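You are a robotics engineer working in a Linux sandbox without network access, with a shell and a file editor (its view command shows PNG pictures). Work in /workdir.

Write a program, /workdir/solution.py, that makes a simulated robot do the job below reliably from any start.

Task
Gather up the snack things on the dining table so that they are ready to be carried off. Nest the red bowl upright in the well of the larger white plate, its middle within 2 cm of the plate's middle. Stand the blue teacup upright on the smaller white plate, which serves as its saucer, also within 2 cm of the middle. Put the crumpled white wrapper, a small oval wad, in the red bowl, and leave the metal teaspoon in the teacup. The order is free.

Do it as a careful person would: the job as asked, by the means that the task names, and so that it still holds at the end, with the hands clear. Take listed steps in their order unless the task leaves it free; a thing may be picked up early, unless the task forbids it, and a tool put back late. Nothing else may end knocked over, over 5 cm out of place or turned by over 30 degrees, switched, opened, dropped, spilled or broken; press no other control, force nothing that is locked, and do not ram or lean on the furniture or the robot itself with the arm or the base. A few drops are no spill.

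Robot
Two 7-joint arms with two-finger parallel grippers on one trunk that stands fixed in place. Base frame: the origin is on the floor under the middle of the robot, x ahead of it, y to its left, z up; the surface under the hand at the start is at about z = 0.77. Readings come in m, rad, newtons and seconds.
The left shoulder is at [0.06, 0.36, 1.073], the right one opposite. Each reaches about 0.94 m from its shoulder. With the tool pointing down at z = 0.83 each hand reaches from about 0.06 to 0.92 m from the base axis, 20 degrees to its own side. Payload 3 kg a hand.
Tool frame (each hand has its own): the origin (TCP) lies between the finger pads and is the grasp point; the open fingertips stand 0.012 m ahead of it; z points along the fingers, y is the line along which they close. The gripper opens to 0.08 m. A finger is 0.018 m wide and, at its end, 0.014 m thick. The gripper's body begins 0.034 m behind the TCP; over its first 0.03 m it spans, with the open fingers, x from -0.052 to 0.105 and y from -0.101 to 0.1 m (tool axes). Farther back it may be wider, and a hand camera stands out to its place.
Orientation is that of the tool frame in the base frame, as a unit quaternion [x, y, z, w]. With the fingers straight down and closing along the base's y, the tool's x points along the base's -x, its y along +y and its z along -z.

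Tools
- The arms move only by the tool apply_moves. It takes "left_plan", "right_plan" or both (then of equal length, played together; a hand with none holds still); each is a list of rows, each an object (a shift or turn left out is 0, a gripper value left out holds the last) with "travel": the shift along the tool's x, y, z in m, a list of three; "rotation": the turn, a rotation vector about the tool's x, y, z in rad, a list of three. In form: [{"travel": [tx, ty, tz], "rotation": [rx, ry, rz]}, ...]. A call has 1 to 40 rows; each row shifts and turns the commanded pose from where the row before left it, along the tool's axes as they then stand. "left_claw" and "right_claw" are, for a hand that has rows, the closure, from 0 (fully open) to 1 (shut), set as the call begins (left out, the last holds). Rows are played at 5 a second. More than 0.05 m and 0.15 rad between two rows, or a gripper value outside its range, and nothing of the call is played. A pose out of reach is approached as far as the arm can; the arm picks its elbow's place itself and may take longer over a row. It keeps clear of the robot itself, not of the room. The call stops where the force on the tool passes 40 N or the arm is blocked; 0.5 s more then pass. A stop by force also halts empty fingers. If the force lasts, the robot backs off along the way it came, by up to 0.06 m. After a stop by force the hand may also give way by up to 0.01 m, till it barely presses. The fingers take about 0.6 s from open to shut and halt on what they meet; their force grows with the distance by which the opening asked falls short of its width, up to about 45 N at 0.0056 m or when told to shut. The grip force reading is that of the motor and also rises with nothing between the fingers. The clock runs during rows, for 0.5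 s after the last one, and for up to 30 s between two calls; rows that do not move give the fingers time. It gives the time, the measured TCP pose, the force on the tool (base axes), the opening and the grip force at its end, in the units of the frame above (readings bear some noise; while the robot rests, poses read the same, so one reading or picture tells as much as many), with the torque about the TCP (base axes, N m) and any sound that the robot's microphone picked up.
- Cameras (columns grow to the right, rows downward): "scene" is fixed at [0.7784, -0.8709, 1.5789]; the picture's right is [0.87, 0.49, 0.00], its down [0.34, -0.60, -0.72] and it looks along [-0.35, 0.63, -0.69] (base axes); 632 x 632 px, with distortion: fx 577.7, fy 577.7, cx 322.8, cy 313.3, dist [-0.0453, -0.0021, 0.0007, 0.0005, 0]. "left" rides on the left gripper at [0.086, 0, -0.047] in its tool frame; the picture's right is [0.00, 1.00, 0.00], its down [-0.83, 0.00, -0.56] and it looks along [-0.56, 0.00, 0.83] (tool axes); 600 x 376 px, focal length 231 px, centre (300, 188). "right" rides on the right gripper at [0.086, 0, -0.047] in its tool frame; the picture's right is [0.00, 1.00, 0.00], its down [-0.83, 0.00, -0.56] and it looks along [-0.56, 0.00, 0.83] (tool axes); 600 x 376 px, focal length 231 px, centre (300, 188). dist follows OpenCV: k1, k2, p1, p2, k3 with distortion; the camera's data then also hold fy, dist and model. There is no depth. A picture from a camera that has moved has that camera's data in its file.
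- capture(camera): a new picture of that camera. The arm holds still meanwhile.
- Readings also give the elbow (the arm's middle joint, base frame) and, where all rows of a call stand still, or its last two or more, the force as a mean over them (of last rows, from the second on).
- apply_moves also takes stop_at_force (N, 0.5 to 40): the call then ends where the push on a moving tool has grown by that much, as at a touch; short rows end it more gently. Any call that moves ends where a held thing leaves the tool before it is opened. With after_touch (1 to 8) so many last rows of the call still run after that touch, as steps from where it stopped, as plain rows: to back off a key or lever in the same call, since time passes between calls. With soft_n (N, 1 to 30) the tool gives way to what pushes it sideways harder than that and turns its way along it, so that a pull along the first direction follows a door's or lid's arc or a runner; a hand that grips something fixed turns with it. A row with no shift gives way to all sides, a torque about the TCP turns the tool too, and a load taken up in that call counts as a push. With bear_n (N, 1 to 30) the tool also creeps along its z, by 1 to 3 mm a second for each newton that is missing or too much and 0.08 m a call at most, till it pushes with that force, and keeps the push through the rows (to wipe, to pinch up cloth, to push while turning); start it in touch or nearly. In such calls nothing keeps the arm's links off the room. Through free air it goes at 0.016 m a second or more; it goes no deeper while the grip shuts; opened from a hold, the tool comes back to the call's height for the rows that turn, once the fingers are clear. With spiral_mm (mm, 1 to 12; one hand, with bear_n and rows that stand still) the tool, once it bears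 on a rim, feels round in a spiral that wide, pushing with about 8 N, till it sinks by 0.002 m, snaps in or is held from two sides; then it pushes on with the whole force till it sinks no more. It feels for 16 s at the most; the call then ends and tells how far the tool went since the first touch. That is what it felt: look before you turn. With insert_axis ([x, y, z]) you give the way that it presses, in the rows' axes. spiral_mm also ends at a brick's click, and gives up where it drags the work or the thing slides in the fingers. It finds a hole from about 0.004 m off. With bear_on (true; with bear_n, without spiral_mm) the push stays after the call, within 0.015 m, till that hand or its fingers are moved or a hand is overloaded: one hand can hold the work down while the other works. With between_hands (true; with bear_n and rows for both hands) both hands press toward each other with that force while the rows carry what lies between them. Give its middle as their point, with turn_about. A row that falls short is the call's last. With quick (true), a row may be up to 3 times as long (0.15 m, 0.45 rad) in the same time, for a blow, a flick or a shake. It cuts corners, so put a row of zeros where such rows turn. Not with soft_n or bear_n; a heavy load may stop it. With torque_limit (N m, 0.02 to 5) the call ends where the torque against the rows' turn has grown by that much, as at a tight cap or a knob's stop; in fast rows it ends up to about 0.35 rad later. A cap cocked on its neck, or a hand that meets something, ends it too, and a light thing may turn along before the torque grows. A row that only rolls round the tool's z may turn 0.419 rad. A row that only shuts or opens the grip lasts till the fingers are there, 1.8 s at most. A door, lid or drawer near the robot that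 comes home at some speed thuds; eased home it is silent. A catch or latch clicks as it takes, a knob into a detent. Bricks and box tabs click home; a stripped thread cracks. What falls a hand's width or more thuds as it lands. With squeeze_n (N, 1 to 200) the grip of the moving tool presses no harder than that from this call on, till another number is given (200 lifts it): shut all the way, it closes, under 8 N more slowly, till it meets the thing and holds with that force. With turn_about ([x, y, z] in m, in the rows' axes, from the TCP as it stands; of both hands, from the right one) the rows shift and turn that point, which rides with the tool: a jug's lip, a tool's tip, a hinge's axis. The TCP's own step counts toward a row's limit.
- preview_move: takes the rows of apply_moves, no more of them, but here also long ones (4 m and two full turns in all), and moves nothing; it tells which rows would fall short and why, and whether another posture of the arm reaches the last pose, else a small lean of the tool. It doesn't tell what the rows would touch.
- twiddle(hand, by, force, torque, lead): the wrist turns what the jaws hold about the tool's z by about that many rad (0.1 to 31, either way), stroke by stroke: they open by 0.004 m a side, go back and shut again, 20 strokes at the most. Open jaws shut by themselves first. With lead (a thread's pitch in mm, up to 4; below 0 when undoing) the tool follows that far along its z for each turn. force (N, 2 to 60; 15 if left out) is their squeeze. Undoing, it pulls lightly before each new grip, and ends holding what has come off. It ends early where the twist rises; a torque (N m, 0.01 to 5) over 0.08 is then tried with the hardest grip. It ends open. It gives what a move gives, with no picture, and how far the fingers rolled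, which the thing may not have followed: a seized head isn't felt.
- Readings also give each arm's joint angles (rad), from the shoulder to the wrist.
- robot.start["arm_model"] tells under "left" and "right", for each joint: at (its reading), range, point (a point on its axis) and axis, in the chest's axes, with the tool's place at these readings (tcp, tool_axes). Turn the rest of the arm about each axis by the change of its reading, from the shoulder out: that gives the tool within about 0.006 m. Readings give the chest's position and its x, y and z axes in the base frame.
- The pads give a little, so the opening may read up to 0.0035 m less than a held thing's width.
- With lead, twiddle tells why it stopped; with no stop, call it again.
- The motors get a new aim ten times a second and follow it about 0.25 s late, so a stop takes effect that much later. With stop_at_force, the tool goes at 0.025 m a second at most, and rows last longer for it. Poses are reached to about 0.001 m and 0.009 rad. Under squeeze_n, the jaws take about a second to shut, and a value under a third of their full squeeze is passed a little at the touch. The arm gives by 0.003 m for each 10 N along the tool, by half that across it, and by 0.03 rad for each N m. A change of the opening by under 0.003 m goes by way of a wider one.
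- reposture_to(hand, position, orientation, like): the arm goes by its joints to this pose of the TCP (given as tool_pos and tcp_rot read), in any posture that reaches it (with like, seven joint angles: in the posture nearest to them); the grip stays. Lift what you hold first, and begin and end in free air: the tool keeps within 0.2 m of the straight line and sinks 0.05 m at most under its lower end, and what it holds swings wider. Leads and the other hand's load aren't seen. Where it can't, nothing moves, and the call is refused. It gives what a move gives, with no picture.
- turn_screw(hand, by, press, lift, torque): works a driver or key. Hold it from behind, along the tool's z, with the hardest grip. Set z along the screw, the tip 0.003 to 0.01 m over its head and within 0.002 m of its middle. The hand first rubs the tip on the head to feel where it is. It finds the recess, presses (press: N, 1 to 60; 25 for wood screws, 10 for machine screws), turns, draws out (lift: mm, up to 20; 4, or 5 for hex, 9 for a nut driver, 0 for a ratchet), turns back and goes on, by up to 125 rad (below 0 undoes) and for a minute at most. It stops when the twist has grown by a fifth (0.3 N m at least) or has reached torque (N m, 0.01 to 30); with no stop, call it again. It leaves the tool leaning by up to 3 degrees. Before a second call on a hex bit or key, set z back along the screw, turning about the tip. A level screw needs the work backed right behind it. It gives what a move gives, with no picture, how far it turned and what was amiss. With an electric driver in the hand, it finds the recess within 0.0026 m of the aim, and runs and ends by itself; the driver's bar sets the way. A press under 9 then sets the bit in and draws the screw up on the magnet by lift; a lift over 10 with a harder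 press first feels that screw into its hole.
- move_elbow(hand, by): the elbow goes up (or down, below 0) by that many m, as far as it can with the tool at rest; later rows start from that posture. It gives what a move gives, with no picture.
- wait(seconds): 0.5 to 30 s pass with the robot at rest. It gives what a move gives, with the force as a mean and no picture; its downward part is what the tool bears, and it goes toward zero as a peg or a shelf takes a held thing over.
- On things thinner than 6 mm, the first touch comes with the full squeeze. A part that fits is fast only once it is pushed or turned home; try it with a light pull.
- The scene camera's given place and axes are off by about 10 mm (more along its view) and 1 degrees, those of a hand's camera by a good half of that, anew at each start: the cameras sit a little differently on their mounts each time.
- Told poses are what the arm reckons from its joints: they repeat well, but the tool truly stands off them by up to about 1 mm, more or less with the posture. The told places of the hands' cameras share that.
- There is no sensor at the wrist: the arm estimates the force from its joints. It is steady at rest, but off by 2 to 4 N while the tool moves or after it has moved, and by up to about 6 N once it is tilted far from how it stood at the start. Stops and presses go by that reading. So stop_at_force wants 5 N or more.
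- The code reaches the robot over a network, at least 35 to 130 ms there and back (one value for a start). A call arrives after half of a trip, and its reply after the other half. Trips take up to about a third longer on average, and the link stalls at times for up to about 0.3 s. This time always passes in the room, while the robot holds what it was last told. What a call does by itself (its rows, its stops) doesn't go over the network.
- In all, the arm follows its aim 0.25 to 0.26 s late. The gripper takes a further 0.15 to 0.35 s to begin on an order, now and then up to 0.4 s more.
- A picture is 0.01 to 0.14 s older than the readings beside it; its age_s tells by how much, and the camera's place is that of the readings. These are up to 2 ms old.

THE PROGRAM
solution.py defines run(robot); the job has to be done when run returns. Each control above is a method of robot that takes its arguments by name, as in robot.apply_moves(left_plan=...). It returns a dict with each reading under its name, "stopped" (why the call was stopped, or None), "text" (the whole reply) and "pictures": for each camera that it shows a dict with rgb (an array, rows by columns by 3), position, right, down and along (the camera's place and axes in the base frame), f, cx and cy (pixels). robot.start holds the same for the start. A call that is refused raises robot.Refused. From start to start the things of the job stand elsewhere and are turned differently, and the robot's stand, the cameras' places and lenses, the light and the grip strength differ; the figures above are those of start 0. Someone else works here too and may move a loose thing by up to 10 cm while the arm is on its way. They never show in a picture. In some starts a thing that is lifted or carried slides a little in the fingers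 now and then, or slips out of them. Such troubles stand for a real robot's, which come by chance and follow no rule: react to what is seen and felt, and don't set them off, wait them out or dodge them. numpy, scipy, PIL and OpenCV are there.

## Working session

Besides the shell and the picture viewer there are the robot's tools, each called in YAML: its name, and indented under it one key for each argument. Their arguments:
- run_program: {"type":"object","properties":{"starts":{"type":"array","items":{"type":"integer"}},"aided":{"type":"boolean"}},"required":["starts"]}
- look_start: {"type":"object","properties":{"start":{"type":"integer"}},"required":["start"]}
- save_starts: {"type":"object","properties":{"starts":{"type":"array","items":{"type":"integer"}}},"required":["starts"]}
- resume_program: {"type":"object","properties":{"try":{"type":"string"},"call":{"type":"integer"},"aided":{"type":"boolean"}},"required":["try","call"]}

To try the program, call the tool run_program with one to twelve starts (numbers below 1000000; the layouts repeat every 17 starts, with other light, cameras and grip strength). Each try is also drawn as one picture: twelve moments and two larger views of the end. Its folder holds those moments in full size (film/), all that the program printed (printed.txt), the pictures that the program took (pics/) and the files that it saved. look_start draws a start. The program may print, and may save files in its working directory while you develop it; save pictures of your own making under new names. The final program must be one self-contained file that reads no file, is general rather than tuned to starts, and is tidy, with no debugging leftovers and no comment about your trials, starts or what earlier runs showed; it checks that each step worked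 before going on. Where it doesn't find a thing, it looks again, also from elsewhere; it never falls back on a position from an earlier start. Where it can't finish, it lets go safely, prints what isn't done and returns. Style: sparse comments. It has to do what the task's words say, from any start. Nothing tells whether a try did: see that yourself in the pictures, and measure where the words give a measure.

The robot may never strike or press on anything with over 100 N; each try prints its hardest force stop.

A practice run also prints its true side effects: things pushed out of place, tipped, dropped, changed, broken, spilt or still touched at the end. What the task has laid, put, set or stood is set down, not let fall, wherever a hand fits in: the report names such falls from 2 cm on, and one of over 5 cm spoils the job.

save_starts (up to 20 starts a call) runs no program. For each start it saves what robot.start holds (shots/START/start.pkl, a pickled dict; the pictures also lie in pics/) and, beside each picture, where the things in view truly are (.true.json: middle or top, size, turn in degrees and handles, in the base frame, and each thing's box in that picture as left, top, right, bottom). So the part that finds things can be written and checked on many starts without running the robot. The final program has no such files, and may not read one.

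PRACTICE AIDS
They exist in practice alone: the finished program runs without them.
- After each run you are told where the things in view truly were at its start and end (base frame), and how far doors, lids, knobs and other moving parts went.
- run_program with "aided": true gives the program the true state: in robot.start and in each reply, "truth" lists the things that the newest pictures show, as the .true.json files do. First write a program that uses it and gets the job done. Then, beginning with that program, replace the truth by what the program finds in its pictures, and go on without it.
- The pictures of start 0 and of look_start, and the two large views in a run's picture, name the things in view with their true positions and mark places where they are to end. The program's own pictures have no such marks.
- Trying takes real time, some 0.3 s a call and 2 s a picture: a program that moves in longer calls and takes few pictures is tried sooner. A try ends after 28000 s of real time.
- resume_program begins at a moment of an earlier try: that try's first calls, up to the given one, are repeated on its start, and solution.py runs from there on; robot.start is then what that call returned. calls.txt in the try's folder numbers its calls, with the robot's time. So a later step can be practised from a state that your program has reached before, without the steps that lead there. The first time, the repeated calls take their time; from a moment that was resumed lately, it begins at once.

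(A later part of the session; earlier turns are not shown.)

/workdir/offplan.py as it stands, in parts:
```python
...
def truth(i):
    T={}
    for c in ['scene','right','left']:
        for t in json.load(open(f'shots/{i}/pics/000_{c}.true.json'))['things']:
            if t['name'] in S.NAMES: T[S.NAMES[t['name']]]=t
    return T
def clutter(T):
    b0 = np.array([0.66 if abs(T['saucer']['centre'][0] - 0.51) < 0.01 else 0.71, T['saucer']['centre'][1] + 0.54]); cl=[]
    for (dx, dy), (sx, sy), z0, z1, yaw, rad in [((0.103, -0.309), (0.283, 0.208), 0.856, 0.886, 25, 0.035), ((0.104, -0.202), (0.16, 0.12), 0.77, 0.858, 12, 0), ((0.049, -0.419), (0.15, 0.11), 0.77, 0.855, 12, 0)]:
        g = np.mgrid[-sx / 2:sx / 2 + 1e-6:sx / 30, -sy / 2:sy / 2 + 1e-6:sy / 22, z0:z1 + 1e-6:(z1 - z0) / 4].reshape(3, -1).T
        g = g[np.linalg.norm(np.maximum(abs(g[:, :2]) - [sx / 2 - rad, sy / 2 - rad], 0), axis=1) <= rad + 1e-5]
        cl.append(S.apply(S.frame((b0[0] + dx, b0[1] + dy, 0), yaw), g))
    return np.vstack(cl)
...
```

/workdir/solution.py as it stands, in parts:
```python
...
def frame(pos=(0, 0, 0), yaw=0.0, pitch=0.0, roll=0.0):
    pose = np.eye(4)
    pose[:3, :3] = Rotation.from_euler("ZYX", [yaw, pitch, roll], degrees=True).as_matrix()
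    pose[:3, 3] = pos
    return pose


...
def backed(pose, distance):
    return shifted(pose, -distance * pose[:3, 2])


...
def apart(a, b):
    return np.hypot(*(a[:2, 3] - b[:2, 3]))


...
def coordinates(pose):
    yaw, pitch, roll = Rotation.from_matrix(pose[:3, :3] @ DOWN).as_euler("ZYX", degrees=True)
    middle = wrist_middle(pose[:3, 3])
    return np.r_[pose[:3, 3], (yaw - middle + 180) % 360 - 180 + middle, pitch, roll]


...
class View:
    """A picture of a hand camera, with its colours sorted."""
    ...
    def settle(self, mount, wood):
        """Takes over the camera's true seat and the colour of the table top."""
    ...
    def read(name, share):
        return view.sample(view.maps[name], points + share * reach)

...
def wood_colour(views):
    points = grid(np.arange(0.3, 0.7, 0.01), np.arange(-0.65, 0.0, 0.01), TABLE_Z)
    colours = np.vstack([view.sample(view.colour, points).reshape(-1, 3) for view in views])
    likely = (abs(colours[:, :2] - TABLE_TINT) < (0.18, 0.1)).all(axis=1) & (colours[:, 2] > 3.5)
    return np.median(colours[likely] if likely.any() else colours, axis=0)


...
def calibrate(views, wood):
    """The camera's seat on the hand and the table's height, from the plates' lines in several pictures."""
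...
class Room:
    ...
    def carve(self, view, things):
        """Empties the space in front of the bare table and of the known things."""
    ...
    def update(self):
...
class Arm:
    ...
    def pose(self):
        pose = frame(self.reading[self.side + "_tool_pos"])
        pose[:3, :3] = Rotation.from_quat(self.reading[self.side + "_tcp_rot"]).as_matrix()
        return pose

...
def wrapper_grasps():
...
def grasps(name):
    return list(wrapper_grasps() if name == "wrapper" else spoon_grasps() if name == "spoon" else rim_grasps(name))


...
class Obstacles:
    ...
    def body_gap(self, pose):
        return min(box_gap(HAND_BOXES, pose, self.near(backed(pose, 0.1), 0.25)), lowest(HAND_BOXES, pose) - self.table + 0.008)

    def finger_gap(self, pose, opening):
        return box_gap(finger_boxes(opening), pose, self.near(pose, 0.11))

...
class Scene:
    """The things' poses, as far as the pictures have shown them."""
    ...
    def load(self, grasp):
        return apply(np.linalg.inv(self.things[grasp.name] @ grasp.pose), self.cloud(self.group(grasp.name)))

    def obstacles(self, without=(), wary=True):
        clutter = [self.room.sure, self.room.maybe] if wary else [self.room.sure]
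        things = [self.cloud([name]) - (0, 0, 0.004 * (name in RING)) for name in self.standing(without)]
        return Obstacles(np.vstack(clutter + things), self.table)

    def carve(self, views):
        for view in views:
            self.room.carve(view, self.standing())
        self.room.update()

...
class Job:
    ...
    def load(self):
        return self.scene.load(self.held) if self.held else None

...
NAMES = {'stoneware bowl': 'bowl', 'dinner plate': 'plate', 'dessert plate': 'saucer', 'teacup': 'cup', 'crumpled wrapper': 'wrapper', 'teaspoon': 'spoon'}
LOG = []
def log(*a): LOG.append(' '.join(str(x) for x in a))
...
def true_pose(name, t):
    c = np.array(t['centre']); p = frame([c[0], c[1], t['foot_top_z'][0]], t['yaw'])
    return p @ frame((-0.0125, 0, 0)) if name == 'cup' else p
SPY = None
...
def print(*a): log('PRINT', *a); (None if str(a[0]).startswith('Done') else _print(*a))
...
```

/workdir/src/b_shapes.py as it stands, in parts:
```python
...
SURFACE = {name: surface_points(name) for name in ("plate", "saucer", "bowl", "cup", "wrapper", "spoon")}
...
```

run_program:
  starts: [3,4,6,2]
  aided: true

```text
start 3: the program crashed; ended at 94 s after 67 calls; force stops 0; side effects: none; picture: runs/010_start3/film.png
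truly, at the start (base frame, m): stoneware bowl middle [0.71, 0.0, 0.801], turned 0.0 degrees; dinner plate middle [0.45, 0.008, 0.782], turned 90.0 degrees; teacup middle [0.352, -0.371, 0.801], turned 90.0 degrees; dessert plate middle [0.56, -0.54, 0.78], turned 0.0 degrees; crumpled wrapper middle [0.639, -0.277, 0.785], turned -140.0 degrees; teaspoon middle [0.441, -0.27, 0.777], turned 172.0 degrees
truly, at the end (base frame, m): stoneware bowl middle [0.448, 0.011, 0.806], turned 2.0 degrees; dinner plate middle [0.45, 0.008, 0.782], turned 90.0 degrees; teacup middle [0.565, -0.533, 0.806], turned 91.0 degrees; dessert plate middle [0.56, -0.54, 0.78], turned 0.0 degrees; crumpled wrapper middle [0.639, -0.277, 0.785], turned -140.0 degrees; teaspoon middle [0.441, -0.27, 0.777], turned 172.0 degrees
Traceback (most recent call last):
  File "solution.py", line 1351, in run
    try: _run(SPY)
         ~~~~^^^^^
  File "solution.py", line 1281, in run
    job.work()
    ~~~~~~~~^^
  File "solution.py", line 1268, in work
    self.see_to(name)
    ~~~~~~~~~~~^^^^^^
  File "solution.py", line 1248, in see_to
    self.bring(name)
    ~~~~~~~~~~^^^^^^
  File "solution.py", line 1219, in bring
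    grasp = self.choose_grasp(name, holder, wary)
  File "solution.py", line 1325, in new
    t = time.process_time(); r = old(self, *a, **k); after(self, r, time.process_time() - t, *a, **k); return r
                                 ~~~^^^^^^^^^^^^^^^
  File "solution.py", line 1117, in choose_grasp
    plans += [(cost + more, grasp, pose, place) for more, place in self.ranked_places(grasp, pose, holder, wary, 2)]
                                                                   ~~~~~~~~~~~~~~~~~~^^^^^^^^^^^^^^^^^^^^^^^^^^^^^^
  File "solution.py", line 1104, in ranked_places
    rests = resting_poses(name, scene.things[holder]) if holder else sorted(scene.free_poses(name), key=lambda pair: pair[0])[:150]
                                                                     ~~~~~~^^^^^^^^^^^^^^^^^^^^^^^^^^^^^^^^^^^^^^^^^^^^^^^^^^
  File "solution.py", line 965, in free_poses
    cost = crowding(low.gap(spot, 0.2) - radius, 0.025) + crowding(tall.gap(spot, 0.2) - radius, 0.09)
                    ~~~~~~~^^^^^^^^^^^
  File "solution.py", line 798, in gap
    return min(self.tree.query(points, distance_upper_bound=limit)[0].min(), limit)
               ^^^^^^^^^^^^^^^^^^^^^^^^^^^^^^^^^^^^^^^^^^^^^^^^^^^^^^^^^^
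AttributeError: 'float' object has no attribute 'min'

start 4: the program ran to its end; ended at 166 s after 126 calls; force stops 1, the hardest at 40 N; side effects: none; picture: runs/010_start4/film.png
truly, at the start (base frame, m): stoneware bowl middle [0.66, -0.05, 0.801], turned 0.0 degrees; dinner plate middle [0.412, -0.078, 0.782], turned 170.0 degrees; teacup middle [0.34, -0.488, 0.801], turned 90.0 degrees; dessert plate middle [0.51, -0.59, 0.78], turned 0.0 degrees; crumpled wrapper middle [0.517, -0.348, 0.785], turned -2.0 degrees; teaspoon middle [0.398, -0.286, 0.777], turned 2.0 degrees
truly, at the end (base frame, m): stoneware bowl middle [0.411, -0.078, 0.806], turned 1.0 degrees; dinner plate middle [0.412, -0.078, 0.782], turned 170.0 degrees; teacup middle [0.516, -0.585, 0.806], turned 73.0 degrees; dessert plate middle [0.51, -0.59, 0.78], turned 0.0 degrees; crumpled wrapper middle [0.41, -0.08, 0.81], turned -7.0 degrees; teaspoon middle [0.48, -0.595, 0.83], turned 0.0 degrees; padded mailer middle [0.763, -0.359, 0.871], turned 25.0 degrees; card file box middle [0.709, -0.469, 0.812], turned 12.0 degrees

start 6: the program ran to its end; ended at 165 s after 126 calls; force stops 0; side effects: stoneware bowl red was dropped, not set down; stoneware bowl was let fall 6 cm into its place; picture: runs/010_start6/film.png
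truly, at the start (base frame, m): stoneware bowl middle [0.66, -0.05, 0.801], turned 0.0 degrees; dinner plate middle [0.362, -0.074, 0.782], turned -179.0 degrees; teacup middle [0.34, -0.488, 0.801], turned 90.0 degrees; dessert plate middle [0.51, -0.59, 0.78], turned 0.0 degrees; crumpled wrapper middle [0.568, -0.206, 0.785], turned -64.0 degrees; teaspoon middle [0.529, -0.311, 0.777], turned -166.0 degrees; holiday card box middle [0.764, -0.252, 0.814], turned 12.0 degrees
truly, at the end (base frame, m): stoneware bowl middle [0.351, -0.077, 0.806], turned 5.0 degrees; dinner plate middle [0.362, -0.074, 0.782], turned -179.0 degrees; teacup middle [0.516, -0.583, 0.806], turned 73.0 degrees; dessert plate middle [0.51, -0.59, 0.78], turned 0.0 degrees; crumpled wrapper middle [0.348, -0.079, 0.81], turned -41.0 degrees; teaspoon middle [0.529, -0.311, 0.777], turned -166.0 degrees; padded mailer middle [0.763, -0.359, 0.871], turned 25.0 degrees; card file box middle [0.709, -0.469, 0.812], turned 12.0 degrees
spoon: there is no room to take the spoon
spoon: there is no room to take the spoon
spoon: there is no room to take the spoon
spoon: there is no room to take the spoon
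NOT done: spoon in the cup

start 2: the program ran to its end; ended at 162 s after 124 calls; force stops 0; side effects: none; picture: runs/010_start2/film.png
truly, at the start (base frame, m): stoneware bowl middle [0.71, 0.0, 0.801], turned 0.0 degrees; dinner plate middle [0.436, -0.084, 0.782], turned 169.0 degrees; teacup middle [0.401, -0.421, 0.801], turned 90.0 degrees; dessert plate middle [0.56, -0.54, 0.78], turned 0.0 degrees; crumpled wrapper middle [0.605, -0.361, 0.785], turned 51.0 degrees; teaspoon middle [0.393, -0.303, 0.777], turned -164.0 degrees; holiday card box middle [0.814, -0.202, 0.814], turned 12.0 degrees; padded mailer middle [0.813, -0.309, 0.871], turned 25.0 degrees; glasses case middle [0.35, -0.812, 0.839], turned 19.0 degrees; stapled statement middle [0.974, 0.066, 0.777], turned 89.0 degrees; stapled statement middle [0.986, 0.073, 0.783], turned 101.0 degrees; small envelope middle [0.997, 0.037, 0.786], turned 10.0 degrees; catalog middle [0.989, 0.068, 0.78], turned 71.0 degrees
truly, at the end (base frame, m): stoneware bowl middle [0.43, -0.078, 0.806], turned 10.0 degrees; dinner plate middle [0.436, -0.084, 0.782], turned 169.0 degrees; teacup middle [0.559, -0.537, 0.806], turned 78.0 degrees; dessert plate middle [0.56, -0.54, 0.78], turned 0.0 degrees; crumpled wrapper middle [0.428, -0.082, 0.815], turned 83.0 degrees; teaspoon middle [0.588, -0.54, 0.83], turned -165.0 degrees
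```

```bash
cd /workdir && grep -v "capture$" runs/010_start6/log.txt | cut -c1-200 | sed -n '1,3p;16,75p'
```

```text
1 3.1 l 12  [0.5302, 0.3357, 1.1999] w 0.08 0.1 F [0.3, -0.1, -0.2]    [0.051, 0.377, 1.3991]
3 6.2 r 12  [0.5301, -0.5171, 1.1048] w 0.08 0.0 F [2.2, 0.3, 0.4]    
6 9.1 r 11  [0.3661, -0.4204, 1.0998] w 0.08 0.0 F [2.5, 0.4, 0.2]    
   FIND cup 1 True ['0.97/1.0', '0.98/1.0'] [ 0.339 -0.499  0.77 ] 90 0 err 2.0 yaw -0 tilt 0 0.1s
   GONE? plate False 0.64/0.26 shift 2.8 err 0.9 yaw 179 tilt 0 z 1.045
   GONE? saucer False 0.97/0.52 shift 0.8 err 0.9 yaw 0 tilt 0 z 1.045
   GONE? bowl False 0.96/0.16 shift 8.8 err 1.1 yaw 0 tilt 0 z 1.045
   GONE? wrapper False 0.63/1.00 shift 3.4 err 1.4 yaw -177 tilt 0 z 1.045
   GONE? spoon False 0.76/1.00 shift 0.2 err 1.1 yaw -0 tilt 0 z 1.045
   PLACED? cup False 193.4
   GRASP cup saucer True ([0.01, -0.039, 0.049, 15.0, -0.0, 5.356], 0.0, [0.38, -0.49, 0.82, 105.0, 0.0, 5.36]) 0.2s
24 36.2 r 5 _claw=0.57 [0.3856, -0.4864, 0.9042] w 0.0338 0.0 F [-0.1, 1.2, -0.3]    
   GONE? cup False 0.89/1.00 shift 0.5 err 2.0 yaw -0 tilt 0 z 0.950
26 37.7 r 4  [0.38, -0.4874, 0.854] w 0.0338 0.1 F [1.6, 0.9, -1.0]    
   GONE? cup False 0.86/0.88 shift 1.1 err 2.0 yaw -0 tilt 0 z 0.899
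28 40.8 r 12 force=6.00 [0.3788, -0.4881, 0.8183] w 0.0338 0.1 F [0.6, 0.5, 0.7]    
29 42.8 r 3 eze_n=200.00 _claw=1.00 [0.3781, -0.4885, 0.82] w 0.0046 37.4 F [0.3, 0.8, 3.9]    
30 44.6 r 6  [0.3802, -0.4885, 0.8466] w 0.0046 36.8 F [2.8, 0.0, -0.7] rel[-12, 32, 23] tilt 3   
   PLACE saucer [0.549, -0.594, 0.824, 90.0, 0.0, 5.356] 0.0s
33 47.8 r 12  [0.5484, -0.593, 0.8588] w 0.0046 37.3 F [0.8, 0.6, -1.6] rel[-11, 33, 22] tilt 3   
   GONE? saucer False 0.98/0.60 shift 0.6 err 0.9 yaw 0 tilt 0 z 0.905
35 51.2 r 15 force=6.00 [0.5492, -0.5948, 0.8261] w 0.0046 36.8 F [0.6, 1.5, 1.2] rel[-11, 33, 22] tilt 3 stopped in row 13 (right hand): the force on the tool changed by as much as was asked  
   GONE? saucer False 0.97/0.54 shift 0.5 err 0.9 yaw 0 tilt 0 z 0.872
37 53.1 r 3 eze_n=200.00 _claw=0.69 [0.5492, -0.5948, 0.8261] w 0.0246 0.0 F [1.6, 0.9, 2.2]    
38 54.9 r 6  [0.554, -0.5943, 0.8864] w 0.0246 0.0 F [1.5, 0.0, 0.5]    
40 56.3 r 4 _claw=0.00 [0.5092, -0.5871, 0.9971] w 0.08 0.1 F [1.4, 1.6, -1.5]    
   FIND cup 1 True ['0.13/1.0', '0.12/1.0', '0.12/0.8', '0.89/1.0'] [ 0.512 -0.594  0.775] 75 0 err 1.4 yaw 2 tilt 0 0.2s
   GONE? saucer False 0.96/1.00 shift 0.6 err 0.9 yaw 0 tilt 0 z 1.069
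   GONE? spoon False 0.71/1.00 shift 0.9 err 1.1 yaw -0 tilt 0 z 1.069
   FIND saucer 1 True ['0.96/1.0', '0.06/0.5', '0.04/0.6', '0.96/1.0'] [ 0.509 -0.589  0.77 ] 0 0 err 0.8 yaw 0 tilt 0 0.2s
   PLACED? cup True 4.9
43 60.6 r 14 _claw=0.00 [0.6589, -0.044, 0.9902] w 0.08 0.1 F [0.9, 1.1, 0.2]    
   FIND bowl 1 True ['0.92/1.0', '0.92/1.0', '0.92/1.0', '0.92/1.0'] [ 0.66  -0.049  0.77 ] 0 0 err 1.3 yaw 0 tilt 0 0.1s
   GONE? plate False 0.93/0.69 shift 0.4 err 0.9 yaw 179 tilt 0 z 1.063
   GONE? wrapper False 0.63/0.78 shift 2.0 err 1.4 yaw -177 tilt 0 z 1.063
   PLACED? bowl False 299.4
   GRASP bowl plate True ([-0.06, 0.0, 0.05, 90.0, 0.0, -14.826], 0.0, [0.6, -0.05, 0.82, 90.0, 0.0, -14.83]) 0.2s
46 63.0 r 5 _claw=0.57 [0.5785, -0.0496, 0.9025] w 0.0336 0.1 F [0.9, 0.6, -2.2]    
   GONE? bowl False 0.89/1.00 shift 0.7 err 1.3 yaw 0 tilt 0 z 0.944
48 64.5 r 4  [0.5901, -0.0487, 0.8536] w 0.0336 0.1 F [1.5, 2.1, -1.1]    
   GONE? bowl False 0.89/0.86 shift 5.1 err 1.3 yaw 0 tilt 0 z 0.895
50 67.6 r 12 force=6.00 [0.5995, -0.0485, 0.8194] w 0.0336 0.1 F [1.2, 0.9, 1.1]    
51 69.4 r 3 eze_n=200.00 _claw=1.00 [0.5997, -0.0486, 0.8196] w 0.0067 36.5 F [2.2, -0.5, 0.6]    
52 71.2 r 6  [0.5951, -0.0489, 0.8468] w 0.0067 37.3 F [0.4, 0.2, -3.4] rel[-1, -54, 32] tilt 1   
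   PLACE plate [0.301, -0.073, 0.825, 90.0, 0.0, -14.826] 0.0s
55 75.4 r 16  [0.3005, -0.0729, 0.8636] w 0.0067 37.1 F [2.1, 0.9, -3.5] rel[-1, -53, 33] tilt 2   
   GONE? plate False 0.93/0.33 shift 0.9 err 0.9 yaw 179 tilt 0 z 0.905
57 79.4 r 16 force=6.00 [0.301, -0.0734, 0.8248] w 0.0067 37.1 F [1.6, 0.8, -1.2] rel[0, -52, 32] tilt 1 stopped in row 16 (right hand): the force on the tool changed by as much as was asked  
   GONE? plate False 0.92/0.20 shift 1.3 err 0.9 yaw 179 tilt 0 z 0.866
59 81.1 r 3 eze_n=200.00 _claw=0.67 [0.3011, -0.0733, 0.8249] w 0.0267 0.0 F [1.1, 1.5, 0.5]    
60 82.7 r 5  [0.2857, -0.0736, 0.8825] w 0.0267 0.0 F [1.6, 1.6, -0.7]    
62 84.4 r 5 _claw=0.00 [0.3617, -0.0684, 0.9946] w 0.08 0.0 F [0.8, -0.3, 0.4]    
   FIND bowl 1 True ['0.92/1.0', '0.92/1.0', '0.92/1.0', '0.92/1.0'] [ 0.361 -0.073  0.775] 0 0 err 0.4 yaw -2 tilt 0 0.3s
   GONE? plate False 0.94/1.00 shift 0.5 err 0.9 yaw 179 tilt 0 z 1.067
   GONE? wrapper False 0.84/1.00 shift 1.9 err 1.4 yaw -177 tilt 0 z 1.067
   FIND plate 1 True ['0.94/1.0', '0.94/1.0', '0.94/1.0', '0.94/1.0'] [ 0.362 -0.074  0.77 ] 0 0 err 0.4 yaw 179 tilt 0 0.2s
   PLACED? bowl True 1.5
65 87.3 r 7 _claw=0.00 [0.5669, -0.2027, 0.973] w 0.08 0.0 F [0.7, 1.7, -0.5]    
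   FIND wrapper 1 True ['0.79/1.0', '0.39/1.0', '0.39/1.0', '0.79/1.0'] [ 0.567 -0.206  0.77 ] 119 0 err 0.9 yaw -177 tilt 0 0.3s
   GONE? plate False 0.90/0.63 shift 0.3 err 0.4 yaw 179 tilt 0 z 1.045
   GONE? bowl False 0.74/0.44 shift 3.0 err 0.4 yaw -2 tilt 0 z 1.045
   GONE? spoon False 0.62/1.00 shift 0.3 err 1.1 yaw -0 tilt 0 z 1.045
   PLACED? wrapper False 245.9
```

```bash
cd /workdir && grep -v "capture$" runs/010_start6/log.txt | cut -c1-200 | sed -n '76,122p' | grep -v "GONE? .* False 0.[6-9]"; echo; grep -h "stopped" runs/010_start4/log.txt | grep -v "changed by" | cut -c1-220; grep -B6 -A3 "passed" runs/010_start4/log.txt | cut -c1-200
```

```text
   GRASP wrapper bowl True ([0.0, 0.0, 0.014, 180.0, 0.0, 0.0], 0.0, [0.57, -0.21, 0.78, -61.21, 0.0, 0.0]) 1.5s
68 94.4 r 22 _claw=0.00 [0.5664, -0.2053, 0.8678] w 0.08 0.0 F [0.9, 1.2, 0.1]    
70 95.8 r 3  [0.5673, -0.2065, 0.8191] w 0.08 0.1 F [0.8, -0.2, 0.5]    
72 98.9 r 12 force=6.00 [0.5674, -0.2066, 0.7837] w 0.08 0.1 F [1.6, 1.9, 2.0]    
73 101.6 r 3 eze_n=3.00 _claw=0.62 [0.5675, -0.2065, 0.7837] w 0.0552 2.1 F [1.6, 1.4, 1.9]    
74 103.4 r 3 eze_n=14.00 _claw=0.40 [0.5674, -0.2065, 0.7837] w 0.049 5.4 F [1.3, 1.9, 1.1]    
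75 105.2 r 6  [0.5676, -0.2068, 0.8119] w 0.049 6.6 F [2.5, 0.3, -0.5] rel[1, 1, -1] tilt 0   
   PLACE bowl [0.361, -0.073, 0.813, -30.0, 0.0, 0.0] 0.1s
78 109.5 r 17  [0.361, -0.0718, 0.8913] w 0.049 5.9 F [2.3, -0.5, 0.1] rel[0, 1, -2] tilt 0   
   GONE? bowl False 1.00/0.58 shift 1.4 err 0.4 yaw -2 tilt 0 z 0.936
80 114.8 r 23 force=6.00 [0.3613, -0.0717, 0.8133] w 0.049 5.5 F [0.4, 0.1, 0.4] rel[1, 0, -2] tilt 1   
   GONE? bowl False 0.52/0.36 shift 1.7 err 0.4 yaw -2 tilt 0 z 0.858
82 116.5 r 3 eze_n=200.00 _claw=0.16 [0.3612, -0.0718, 0.8132] w 0.0658 0.0 F [-0.6, 0.7, -0.6]    
83 118.1 r 5  [0.3607, -0.0724, 0.8717] w 0.0658 0.0 F [0.1, 1.7, -2.2]    
85 119.5 r 4 _claw=0.00 [0.3663, -0.074, 1.0041] w 0.0798 0.2 F [1.7, -0.5, 0.6]    
   FIND bowl 1 True ['0.91/1.0', '0.13/1.0', '0.10/1.0', '0.91/1.0'] [ 0.35  -0.076  0.775] 0 0 err 1.4 yaw -5 tilt 0 0.2s
   NESTED wrapper 0.54/0.8
   PLACED? wrapper True 5.7
88 122.6 r 8 _claw=0.00 [0.5314, -0.3132, 0.9659] w 0.0798 0.1 F [2.6, -0.7, 0.7]    
   FIND spoon 1 True ['0.64/1.0', '0.16/0.7', '0.14/0.9', '0.64/1.0'] [ 0.529 -0.309  0.77 ] -166 0 err 1.7 yaw -0 tilt 0 1.0s
   PLACED? spoon False 284.8
   GRASP spoon cup True None 0.1s
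   GRASP spoon None True None 0.1s
   GRASP spoon cup False None 0.1s
   GRASP spoon None False None 0.1s
PRINT spoon: there is no room to take the spoon
91 126.5 r 8 _claw=0.00 [0.5154, -0.5923, 0.9964] w 0.0798 0.0 F [1.6, 0.8, -0.5]    
   FIND cup 1 True ['0.85/1.0', '0.18/1.0', '0.27/1.0', '0.85/1.0'] [ 0.512 -0.593  0.775] 75 0 err 2.2 yaw 2 tilt 0 0.3s
   FIND saucer 1 True ['0.95/1.0', '0.95/1.0', '0.03/0.7', '0.95/1.0'] [ 0.51  -0.589  0.77 ] 0 0 err 1.4 yaw 0 tilt 0 0.2s
   PLACED? cup True 4.7
94 130.5 r 13 _claw=0.00 [0.3535, -0.0776, 0.9961] w 0.0798 0.1 F [2.0, -0.7, -0.9]    
   FIND bowl 1 True ['0.90/1.0', '0.13/1.0', '0.11/1.0', '0.91/1.0'] [ 0.35  -0.075  0.775] 0 0 err 1.8 yaw -5 tilt 0 0.2s
   GONE? spoon False 0.56/0.95 shift 1.2 err 1.7 yaw -0 tilt 0 z 1.068
   FIND plate 1 True ['0.97/1.0', '0.97/1.0', '0.97/1.0', '0.97/1.0'] [ 0.362 -0.074  0.77 ] 0 0 err 0.5 yaw 179 tilt 0 0.2s
   PLACED? bowl True 11.6
97 132.2 r 2 _claw=0.00 [0.3534, -0.0749, 0.9917] w 0.0798 0.0 F [0.1, 1.0, 1.7]    

97 131.4 r 17 force=6.00 [0.366, -0.2879, 0.7823] w 0.0304 0.0 F [1.5, 1.3, -0.6]  stopped in row 13 (right hand): the force on the tool passed its limit at 40 N (the r  
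93 126.8 r 4 _claw=0.62 [0.3664, -0.2889, 0.8661] w 0.0304 0.1 F [0.3, 1.5, -0.4]    
94 capture
   GONE? spoon False 0.61/1.00 shift 0.6 err 1.7 yaw 1 tilt 0 z 0.912
95 128.1 r 3  [0.3671, -0.2881, 0.8159] w 0.0304 0.0 F [0.3, 0.2, -0.1]    
96 capture
   GONE? spoon False 0.57/1.00 shift 0.1 err 1.7 yaw 1 tilt 0 z 0.861
97 131.4 r 17 force=6.00 [0.366, -0.2879, 0.7823] w 0.0304 0.0 F [1.5, 1.3, -0.6]  stopped in row 13 (right hand): the force on the tool passed its limit at 40 N (the r  
98 132.4 r 2  [0.3661, -0.2876, 0.7831] w 0.0304 0.0 F [0.8, 0.2, -0.7]    
99 133.9 r 3 eze_n=200.00 _claw=1.00 [0.3661, -0.2876, 0.7831] w 0.0068 39.4 F [0.7, -0.2, -0.6]    
100 135.7 r 6  [0.3659, -0.2877, 0.8108] w 0.0068 39.1 F [1.0, 0.5, -2.2] rel[-32, 0, 6] tilt 2   
```

View /workdir/runs/010_start6/film.png

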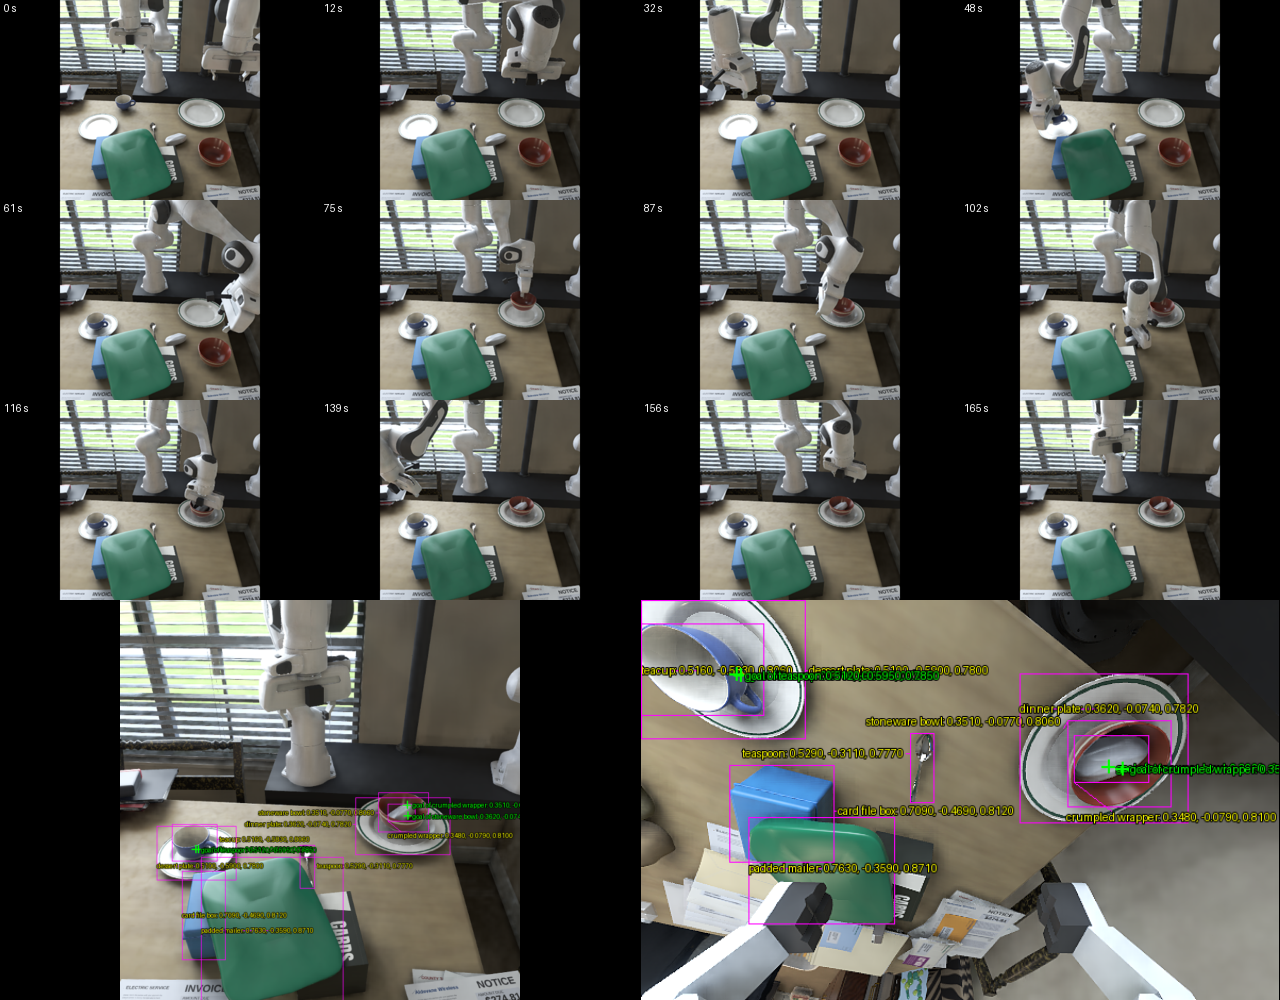

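```bash
cd /workdir && cat > tr.py <<'E'
import pickle,sys
st,L=pickle.load(open(f'runs/{sys.argv[1]}/log.pkl','rb'))
for n in range(int(sys.argv[2]),int(sys.argv[3])+1):
    k,kw,r=L[n-1]
    print(n,k,r.get('time_s'),r.get('right_tool_pos'),r.get('right_gripper_width'),[(t['name'][-7:],t['centre'],t['tilt'],t['yaw']) for t in r.get('truth',[]) if any(a in t['name'] for a in sys.argv[4:])])
E
python3 tr.py 010_start6 80 86 bowl wrapper; for i in 2 4; do grep -A2 "_claw=0.1[0-9]" runs/010_start$i/log.txt | cut -c1-150; done; sed -n 1,60p src/b_shapes.py | grep -n "bowl\"\|cup\"" | head -3; python3 - <<'E'
import solution as S, numpy as np
for h in (0.040,0.045):
  for op in (0.05,0.056,0.06,0.064,0.068):
    own=S.Obstacles(S.SURFACE['bowl']); g=next(S.wrapper_grasps()); p=S.frame((0,0,h-0.0155))@g.pose
    print(h,op,round(p[2,3],4),round(own.finger_gap(p,op)*1000,1),round(own.body_gap(p)*1000,1))
E
```

```text
80 apply_moves 114.8 [0.3613, -0.0717, 0.8133] 0.049 [('re bowl', [0.361, -0.073, 0.806], 0, 2.0), ('wrapper', [0.361, -0.071, 0.815], 1, -33.0)]
81 capture None None None [('re bowl', [0.361, -0.073, 0.806], 0, 2.0), ('wrapper', [0.361, -0.071, 0.815], 1, -33.0)]
82 apply_moves 116.5 [0.3612, -0.0718, 0.8132] 0.0658 [('re bowl', [0.362, -0.072, 0.806], 0, 2.0), ('wrapper', [0.36, -0.072, 0.81], 26, -40.0)]
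83 apply_moves 118.1 [0.3607, -0.0724, 0.8717] 0.0658 [('re bowl', [0.361, -0.073, 0.865], 0, 2.0), ('wrapper', [0.359, -0.073, 0.869], 26, -40.0)]
84 preview_move None None None [('re bowl', [0.361, -0.073, 0.865], 0, 2.0), ('wrapper', [0.359, -0.073, 0.869], 26, -40.0)]
85 apply_moves 119.5 [0.3663, -0.074, 1.0041] 0.0798 [('re bowl', [0.351, -0.077, 0.806], 0, 5.0), ('wrapper', [0.348, -0.079, 0.81], 18, -41.0)]
86 capture None None None [('re bowl', [0.351, -0.077, 0.806], 0, 5.0), ('wrapper', [0.348, -0.079, 0.81], 18, -41.0)]
82 113.3 r 3 eze_n=200.00 _claw=0.16 [0.4305, -0.0881, 0.8218] w 0.0669 0.3 F [1.6, 0.1, -2.0]    
83 114.8 r 5  [0.4279, -0.0932, 0.8813] w 0.0669 0.0 F [0.0, 2.3, -0.5]    
85 116.6 r 6 _claw=0.00 [0.4311, -0.0734, 1.007] w 0.0799 0.0 F [0.9, 0.4, -1.1]    
84 118.0 r 3 eze_n=200.00 _claw=0.16 [0.4113, -0.0789, 0.812] w 0.0663 0.1 F [0.7, 1.0, -0.3]    
85 119.6 r 5  [0.4115, -0.0792, 0.872] w 0.0673 0.0 F [0.0, 1.2, -0.9]    
87 121.1 r 4 _claw=0.00 [0.4159, -0.0785, 1.0022] w 0.08 0.1 F [0.0, 1.4, -1.0]    
7:    "bowl": [(0, 0.002), (0.030, 0.002), (0.046, 0.018), (0.054, 0.031), (0.059, 0.046), (0.0635, 0.063)],
8:    "cup": [(0, 0.002), (0.021, 0.002), (0.0315, 0.018), (0.037, 0.032), (0.040, 0.046), (0.0415, 0.062)],
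10:MIDDLE = {"bowl": np.zeros(3), "cup": np.array([0.005, 0, 0])}  # the cup's lies a little toward its handle
0.04 0.05 0.038 9.0 9.0
0.04 0.056 0.038 6.2 9.0
0.04 0.06 0.038 4.4 9.0
0.04 0.064 0.038 2.7 9.0
0.04 0.068 0.038 1.6 9.0
0.045 0.05 0.043 10.4 14.0
0.045 0.056 0.043 7.5 14.0
0.045 0.06 0.043 5.6 14.0
0.045 0.064 0.043 3.7 14.0
0.045 0.068 0.043 1.9 14.0
```

```bash
cd /workdir && python3 - <<'E'
import pickle
st,L=pickle.load(open('runs/010_start4/log.pkl','rb'))
print(L[96][2]['stopped'])
E
grep -h "SURVEY\|GRASP spoon" runs/010_start{2,4}/log.txt | cut -c1-150; grep -A6 "GRASP spoon" runs/010_start2/log.txt | tail -1; grep -h "spoon.*force=6" runs/009_start*/printed.txt | awk '$0 !~ /w 0.00[0-9]/' | cut -c1-175; grep -h "wrapper.*force=6" runs/009_start*/printed.txt | grep "w 0.0[78]" | grep passed | cut -c1-175
cat > rp.py <<'E'
"""replay a dev log through the current solution until the calls differ"""
import solution as S, numpy as np, pickle, sys
class End(Exception): pass
class Replay:
    Refused=KeyError
    def __init__(s,run,stop): s.start,s.L=pickle.load(open(f'runs/{run}/log.pkl','rb')); s.L=[l for l in s.L]; s.i=0; s.stop=stop
    def __getattr__(s,k):
        def call(**kw):
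            if k=='preview_move':
                if s.i<len(s.L) and s.L[s.i][0]==k: s.i+=1; return dict(s.L[s.i-1][2],text='')
                return {'text':''}
            while s.i<len(s.L) and s.L[s.i][0]=='preview_move': s.i+=1
            if s.i>=min(s.stop,len(s.L)) or s.L[s.i][0]!=k: raise End(s.i,k)
            s.i+=1; return dict(s.L[s.i-1][2],text='')
        return call
def scene_at(run,n):
    """scene built from the survey and every later picture's truth at call n"""
    st,L=pickle.load(open(f'runs/{run}/log.pkl','rb')); vs=[]; truth={}
    for k,kw,r in L[:n]:
        if k=='apply_moves': last=r
        for t in r.get('truth',[]):
            if t['name'] in S.NAMES: truth[S.NAMES[t['name']]]=t
        if k=='capture':
            a=S.Arm(type('R',(),{'start':last}),'right'); vs.append((S.View(r['pictures']['right'],a.pose,a.opening),dict(truth),a))
    class R:
        start=last; Refused=KeyError
        def preview_move(**k): return {}
    R.truth=vs[5][1]; S.SPY=R
    j=S.Job(R); V=[v[0] for v in vs[:6]]; w=S.wood_colour(V); j.scene=sc=S.Scene(V,w,*S.calibrate(V,w))
    for v,t,a in vs[6:]:
        v.settle(sc.mount,w)
        if a.pose[2,3]>0.93 and not a.holds: sc.room.carve(v,{n:S.true_pose(n,x) for n,x in t.items() if x['tilt']<5})
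    sc.room.update(); R.truth=truth
    for n,t in truth.items():
        p=S.true_pose(n,t)
        if S.apart(p,sc.things[n])>0.01:
            sc.things[n]=p
            if n in S.NEEDED_INSIDE and p[2,3]>0.773: sc.inside.add(n)
    S.LOG.clear(); return j,vs
E
python3 - <<'E'
from rp import *
j,vs=scene_at('010_start6',90); sc=j.scene
pickle.dump((sc.room.sure,sc.room.maybe,sc.things),open('/tmp/s6.pkl','wb'))
exec(open('offplan.py').read().split('def clutter')[1].split('if __name__')[0].join(['def clutter','']))
true=S.Obstacles(clutter(S.SPY.truth),0.77)
for g in S.grasps('spoon'):
    if g.opening<0.03: continue
    p=sc.things['spoon']@g.pose; way=[S.backed(p,d) for d in (0,.025,.055,.085)]
    print(S.coordinates(g.pose)[[0,3,4]].round(3),[round(min(o.body_gap(w) for w in way)*1000) for o in (sc.obstacles(['spoon']),sc.obstacles(['spoon'],False),true)])
E
```

```text
stopped in row 13 (right hand): the force on the tool passed its limit at 40 N (the readings are from after the stop); the commanded pose is now the measured one
   SURVEY 0.7705 [-1.  -1.4  2.4] 1797 5307 11.1s
   GRASP spoon cup True ([-0.027, 0.0, 0.014, 180.0, 15.0, 0.0], 0.0, [0.42, -0.3, 0.78, 15.93, 15.0, 0.0]) 0.2s
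   SURVEY 0.7692 [1.1 1.7 3.6] 2290 5546 10.7s
   GRASP spoon cup True ([-0.03, 0.0, 0.012, 0.0, 0.0, 0.0], 0.5, [0.37, -0.29, 0.78, 2.58, 0.0, 0.0]) 0.2s
   GONE? spoon False 0.61/0.99 shift 0.2 err 0.8 yaw -0 tilt 0 z 0.884
96 125.2 spoon 13 force=6.00 [0.3804, -0.3179, 0.7835] w 0.0299 0.1 F [-1.7, 0.0, 1.4] [0.38, -0.29, 0.777] 90.0 0 rel[-26, 0, 11] stopped in row 13 (right hand): the force on
83 115.7 spoon 13 force=6.00 [0.4318, -0.3174, 0.7838] w 0.0298 0.0 F [1.3, 0.3, 2.0] [0.431, -0.29, 0.777] 91.0 0 rel[-26, 0, 11] stopped in row 13 (right hand): the force on
83 117.8 spoon 13 force=6.00 [0.3803, -0.3183, 0.7838] w 0.0298 0.2 F [1.2, -0.1, 0.3] [0.38, -0.29, 0.777] 90.0 0 rel[-27, 0, 12] stopped in row 13 (right hand): the force on
102 137.5 spoon 13 force=6.00 [0.4178, -0.3963, 0.7838] w 0.0301 0.1 F [-1.2, -1.1, 0.1] [0.417, -0.369, 0.777] 92.0 13 rel[-26, 0, 11] stopped in row 11 (right hand): the for
83 110.1 spoon 13 force=6.00 [0.3022, -0.2302, 0.7836] w 0.0296 0.2 F [-0.4, -1.5, 1.4] [0.334, -0.23, 0.777] 1.0 0 rel[-32, 0, 1] stopped in row 13 (right hand): the force on
86 114.9 spoon 13 force=6.00 [0.5562, -0.2439, 0.7824] w 0.0302 0.1 F [-0.1, -0.3, 1.0] [0.527, -0.252, 0.777] -166.0 0 rel[-30, 1, 5] stopped in row 13 (right hand): the forc
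83 112.9 spoon 13 force=6.00 [0.4197, -0.296, 0.7847] w 0.0306 0.0 F [1.0, -0.1, 0.5] [0.393, -0.303, 0.777] -164.0 0 rel[25, 0, 15] stopped in row 13 (right hand): the force 
83 118.5 spoon 13 force=6.00 [0.4392, -0.3019, 0.785] w 0.03 0.1 F [-0.3, -0.6, 1.5] [0.426, -0.277, 0.777] 118.0 0 rel[22, 0, 19] stopped in row 13 (right hand): the force on
102 137.1 spoon 13 force=6.00 [0.4638, -0.3499, 0.7846] w 0.0296 0.1 F [-0.4, 0.6, 1.8] [0.45, -0.325, 0.777] 118.0 0 rel[23, -1, 19] stopped in row 13 (right hand): the force
86 118.8 spoon 13 force=6.00 [0.425, -0.2917, 0.7841] w 0.0299 0.1 F [0.2, 0.7, 1.0] [0.398, -0.298, 0.777] -167.0 0 rel[25, 0, 14] stopped in row 13 (right hand): the force o
105 136.1 spoon 13 force=6.00 [0.4307, -0.2915, 0.784] w 0.0306 0.2 F [-0.6, -0.1, 1.3] [0.404, -0.298, 0.777] -167.0 5 rel[25, 0, 14] stopped in row 13 (right hand): the forc
83 117.4 spoon 13 force=6.00 [0.2958, -0.2667, 0.7847] w 0.0297 0.1 F [0.7, -0.3, -0.1] [0.316, -0.241, 0.777] 52.0 0 rel[-33, 0, -4] stopped in row 13 (right hand): the force
83 113.8 spoon 13 force=6.00 [0.4337, -0.244, 0.7842] w 0.0301 0.0 F [0.3, -0.5, 0.7] [0.461, -0.252, 0.777] -17.0 0 rel[-27, 0, 12] stopped in row 13 (right hand): the force 
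61 78.6 wrapper 13 force=6.00 [0.403, -0.3155, 0.7825] w 0.0798 0.0 F [-1.1, 0.2, 1.9] [0.403, -0.315, 0.785] -153.0 0 rel[0, 0, -2] stopped in row 13 (right hand): the force 
61 81.7 wrapper 13 force=6.00 [0.5184, -0.3421, 0.7831] w 0.0798 0.0 F [-0.6, -0.6, 0.9] [0.518, -0.341, 0.785] 0.0 0 rel[0, 1, -2] stopped in row 13 (right hand): the force o
[-2.8e-02  1.8e+02  2.5e+01] [-25, -25, -22]
[-2.7e-02  1.8e+02  1.5e+01] [-18, -18, -21]
[-2.9e-02  1.8e+02  5.0e+00] [-4, -4, -6]
[ -0.028   0.    -10.   ] [-13, -13, -14]
[-0.03  0.    0.  ] [-7, -7, -7]
[-0.032  0.    10.   ] [-4, -4, -6]
[-0.032  0.    20.   ] [-4, -4, -5]
[-3.6e-02  1.8e+02  2.5e+01] [-25, -25, -22]
[-3.5e-02  1.8e+02  1.5e+01] [-20, -20, -21]
[-3.7e-02  1.8e+02  5.0e+00] [-11, -11, -14]
[ -0.036   0.    -10.   ] [-19, -19, -19]
[-0.038  0.     0.   ] [-7, -7, -9]
[-0.04  0.   10.  ] [-4, -4, -7]
[-0.04  0.   20.  ] [-4, -4, -6]
```

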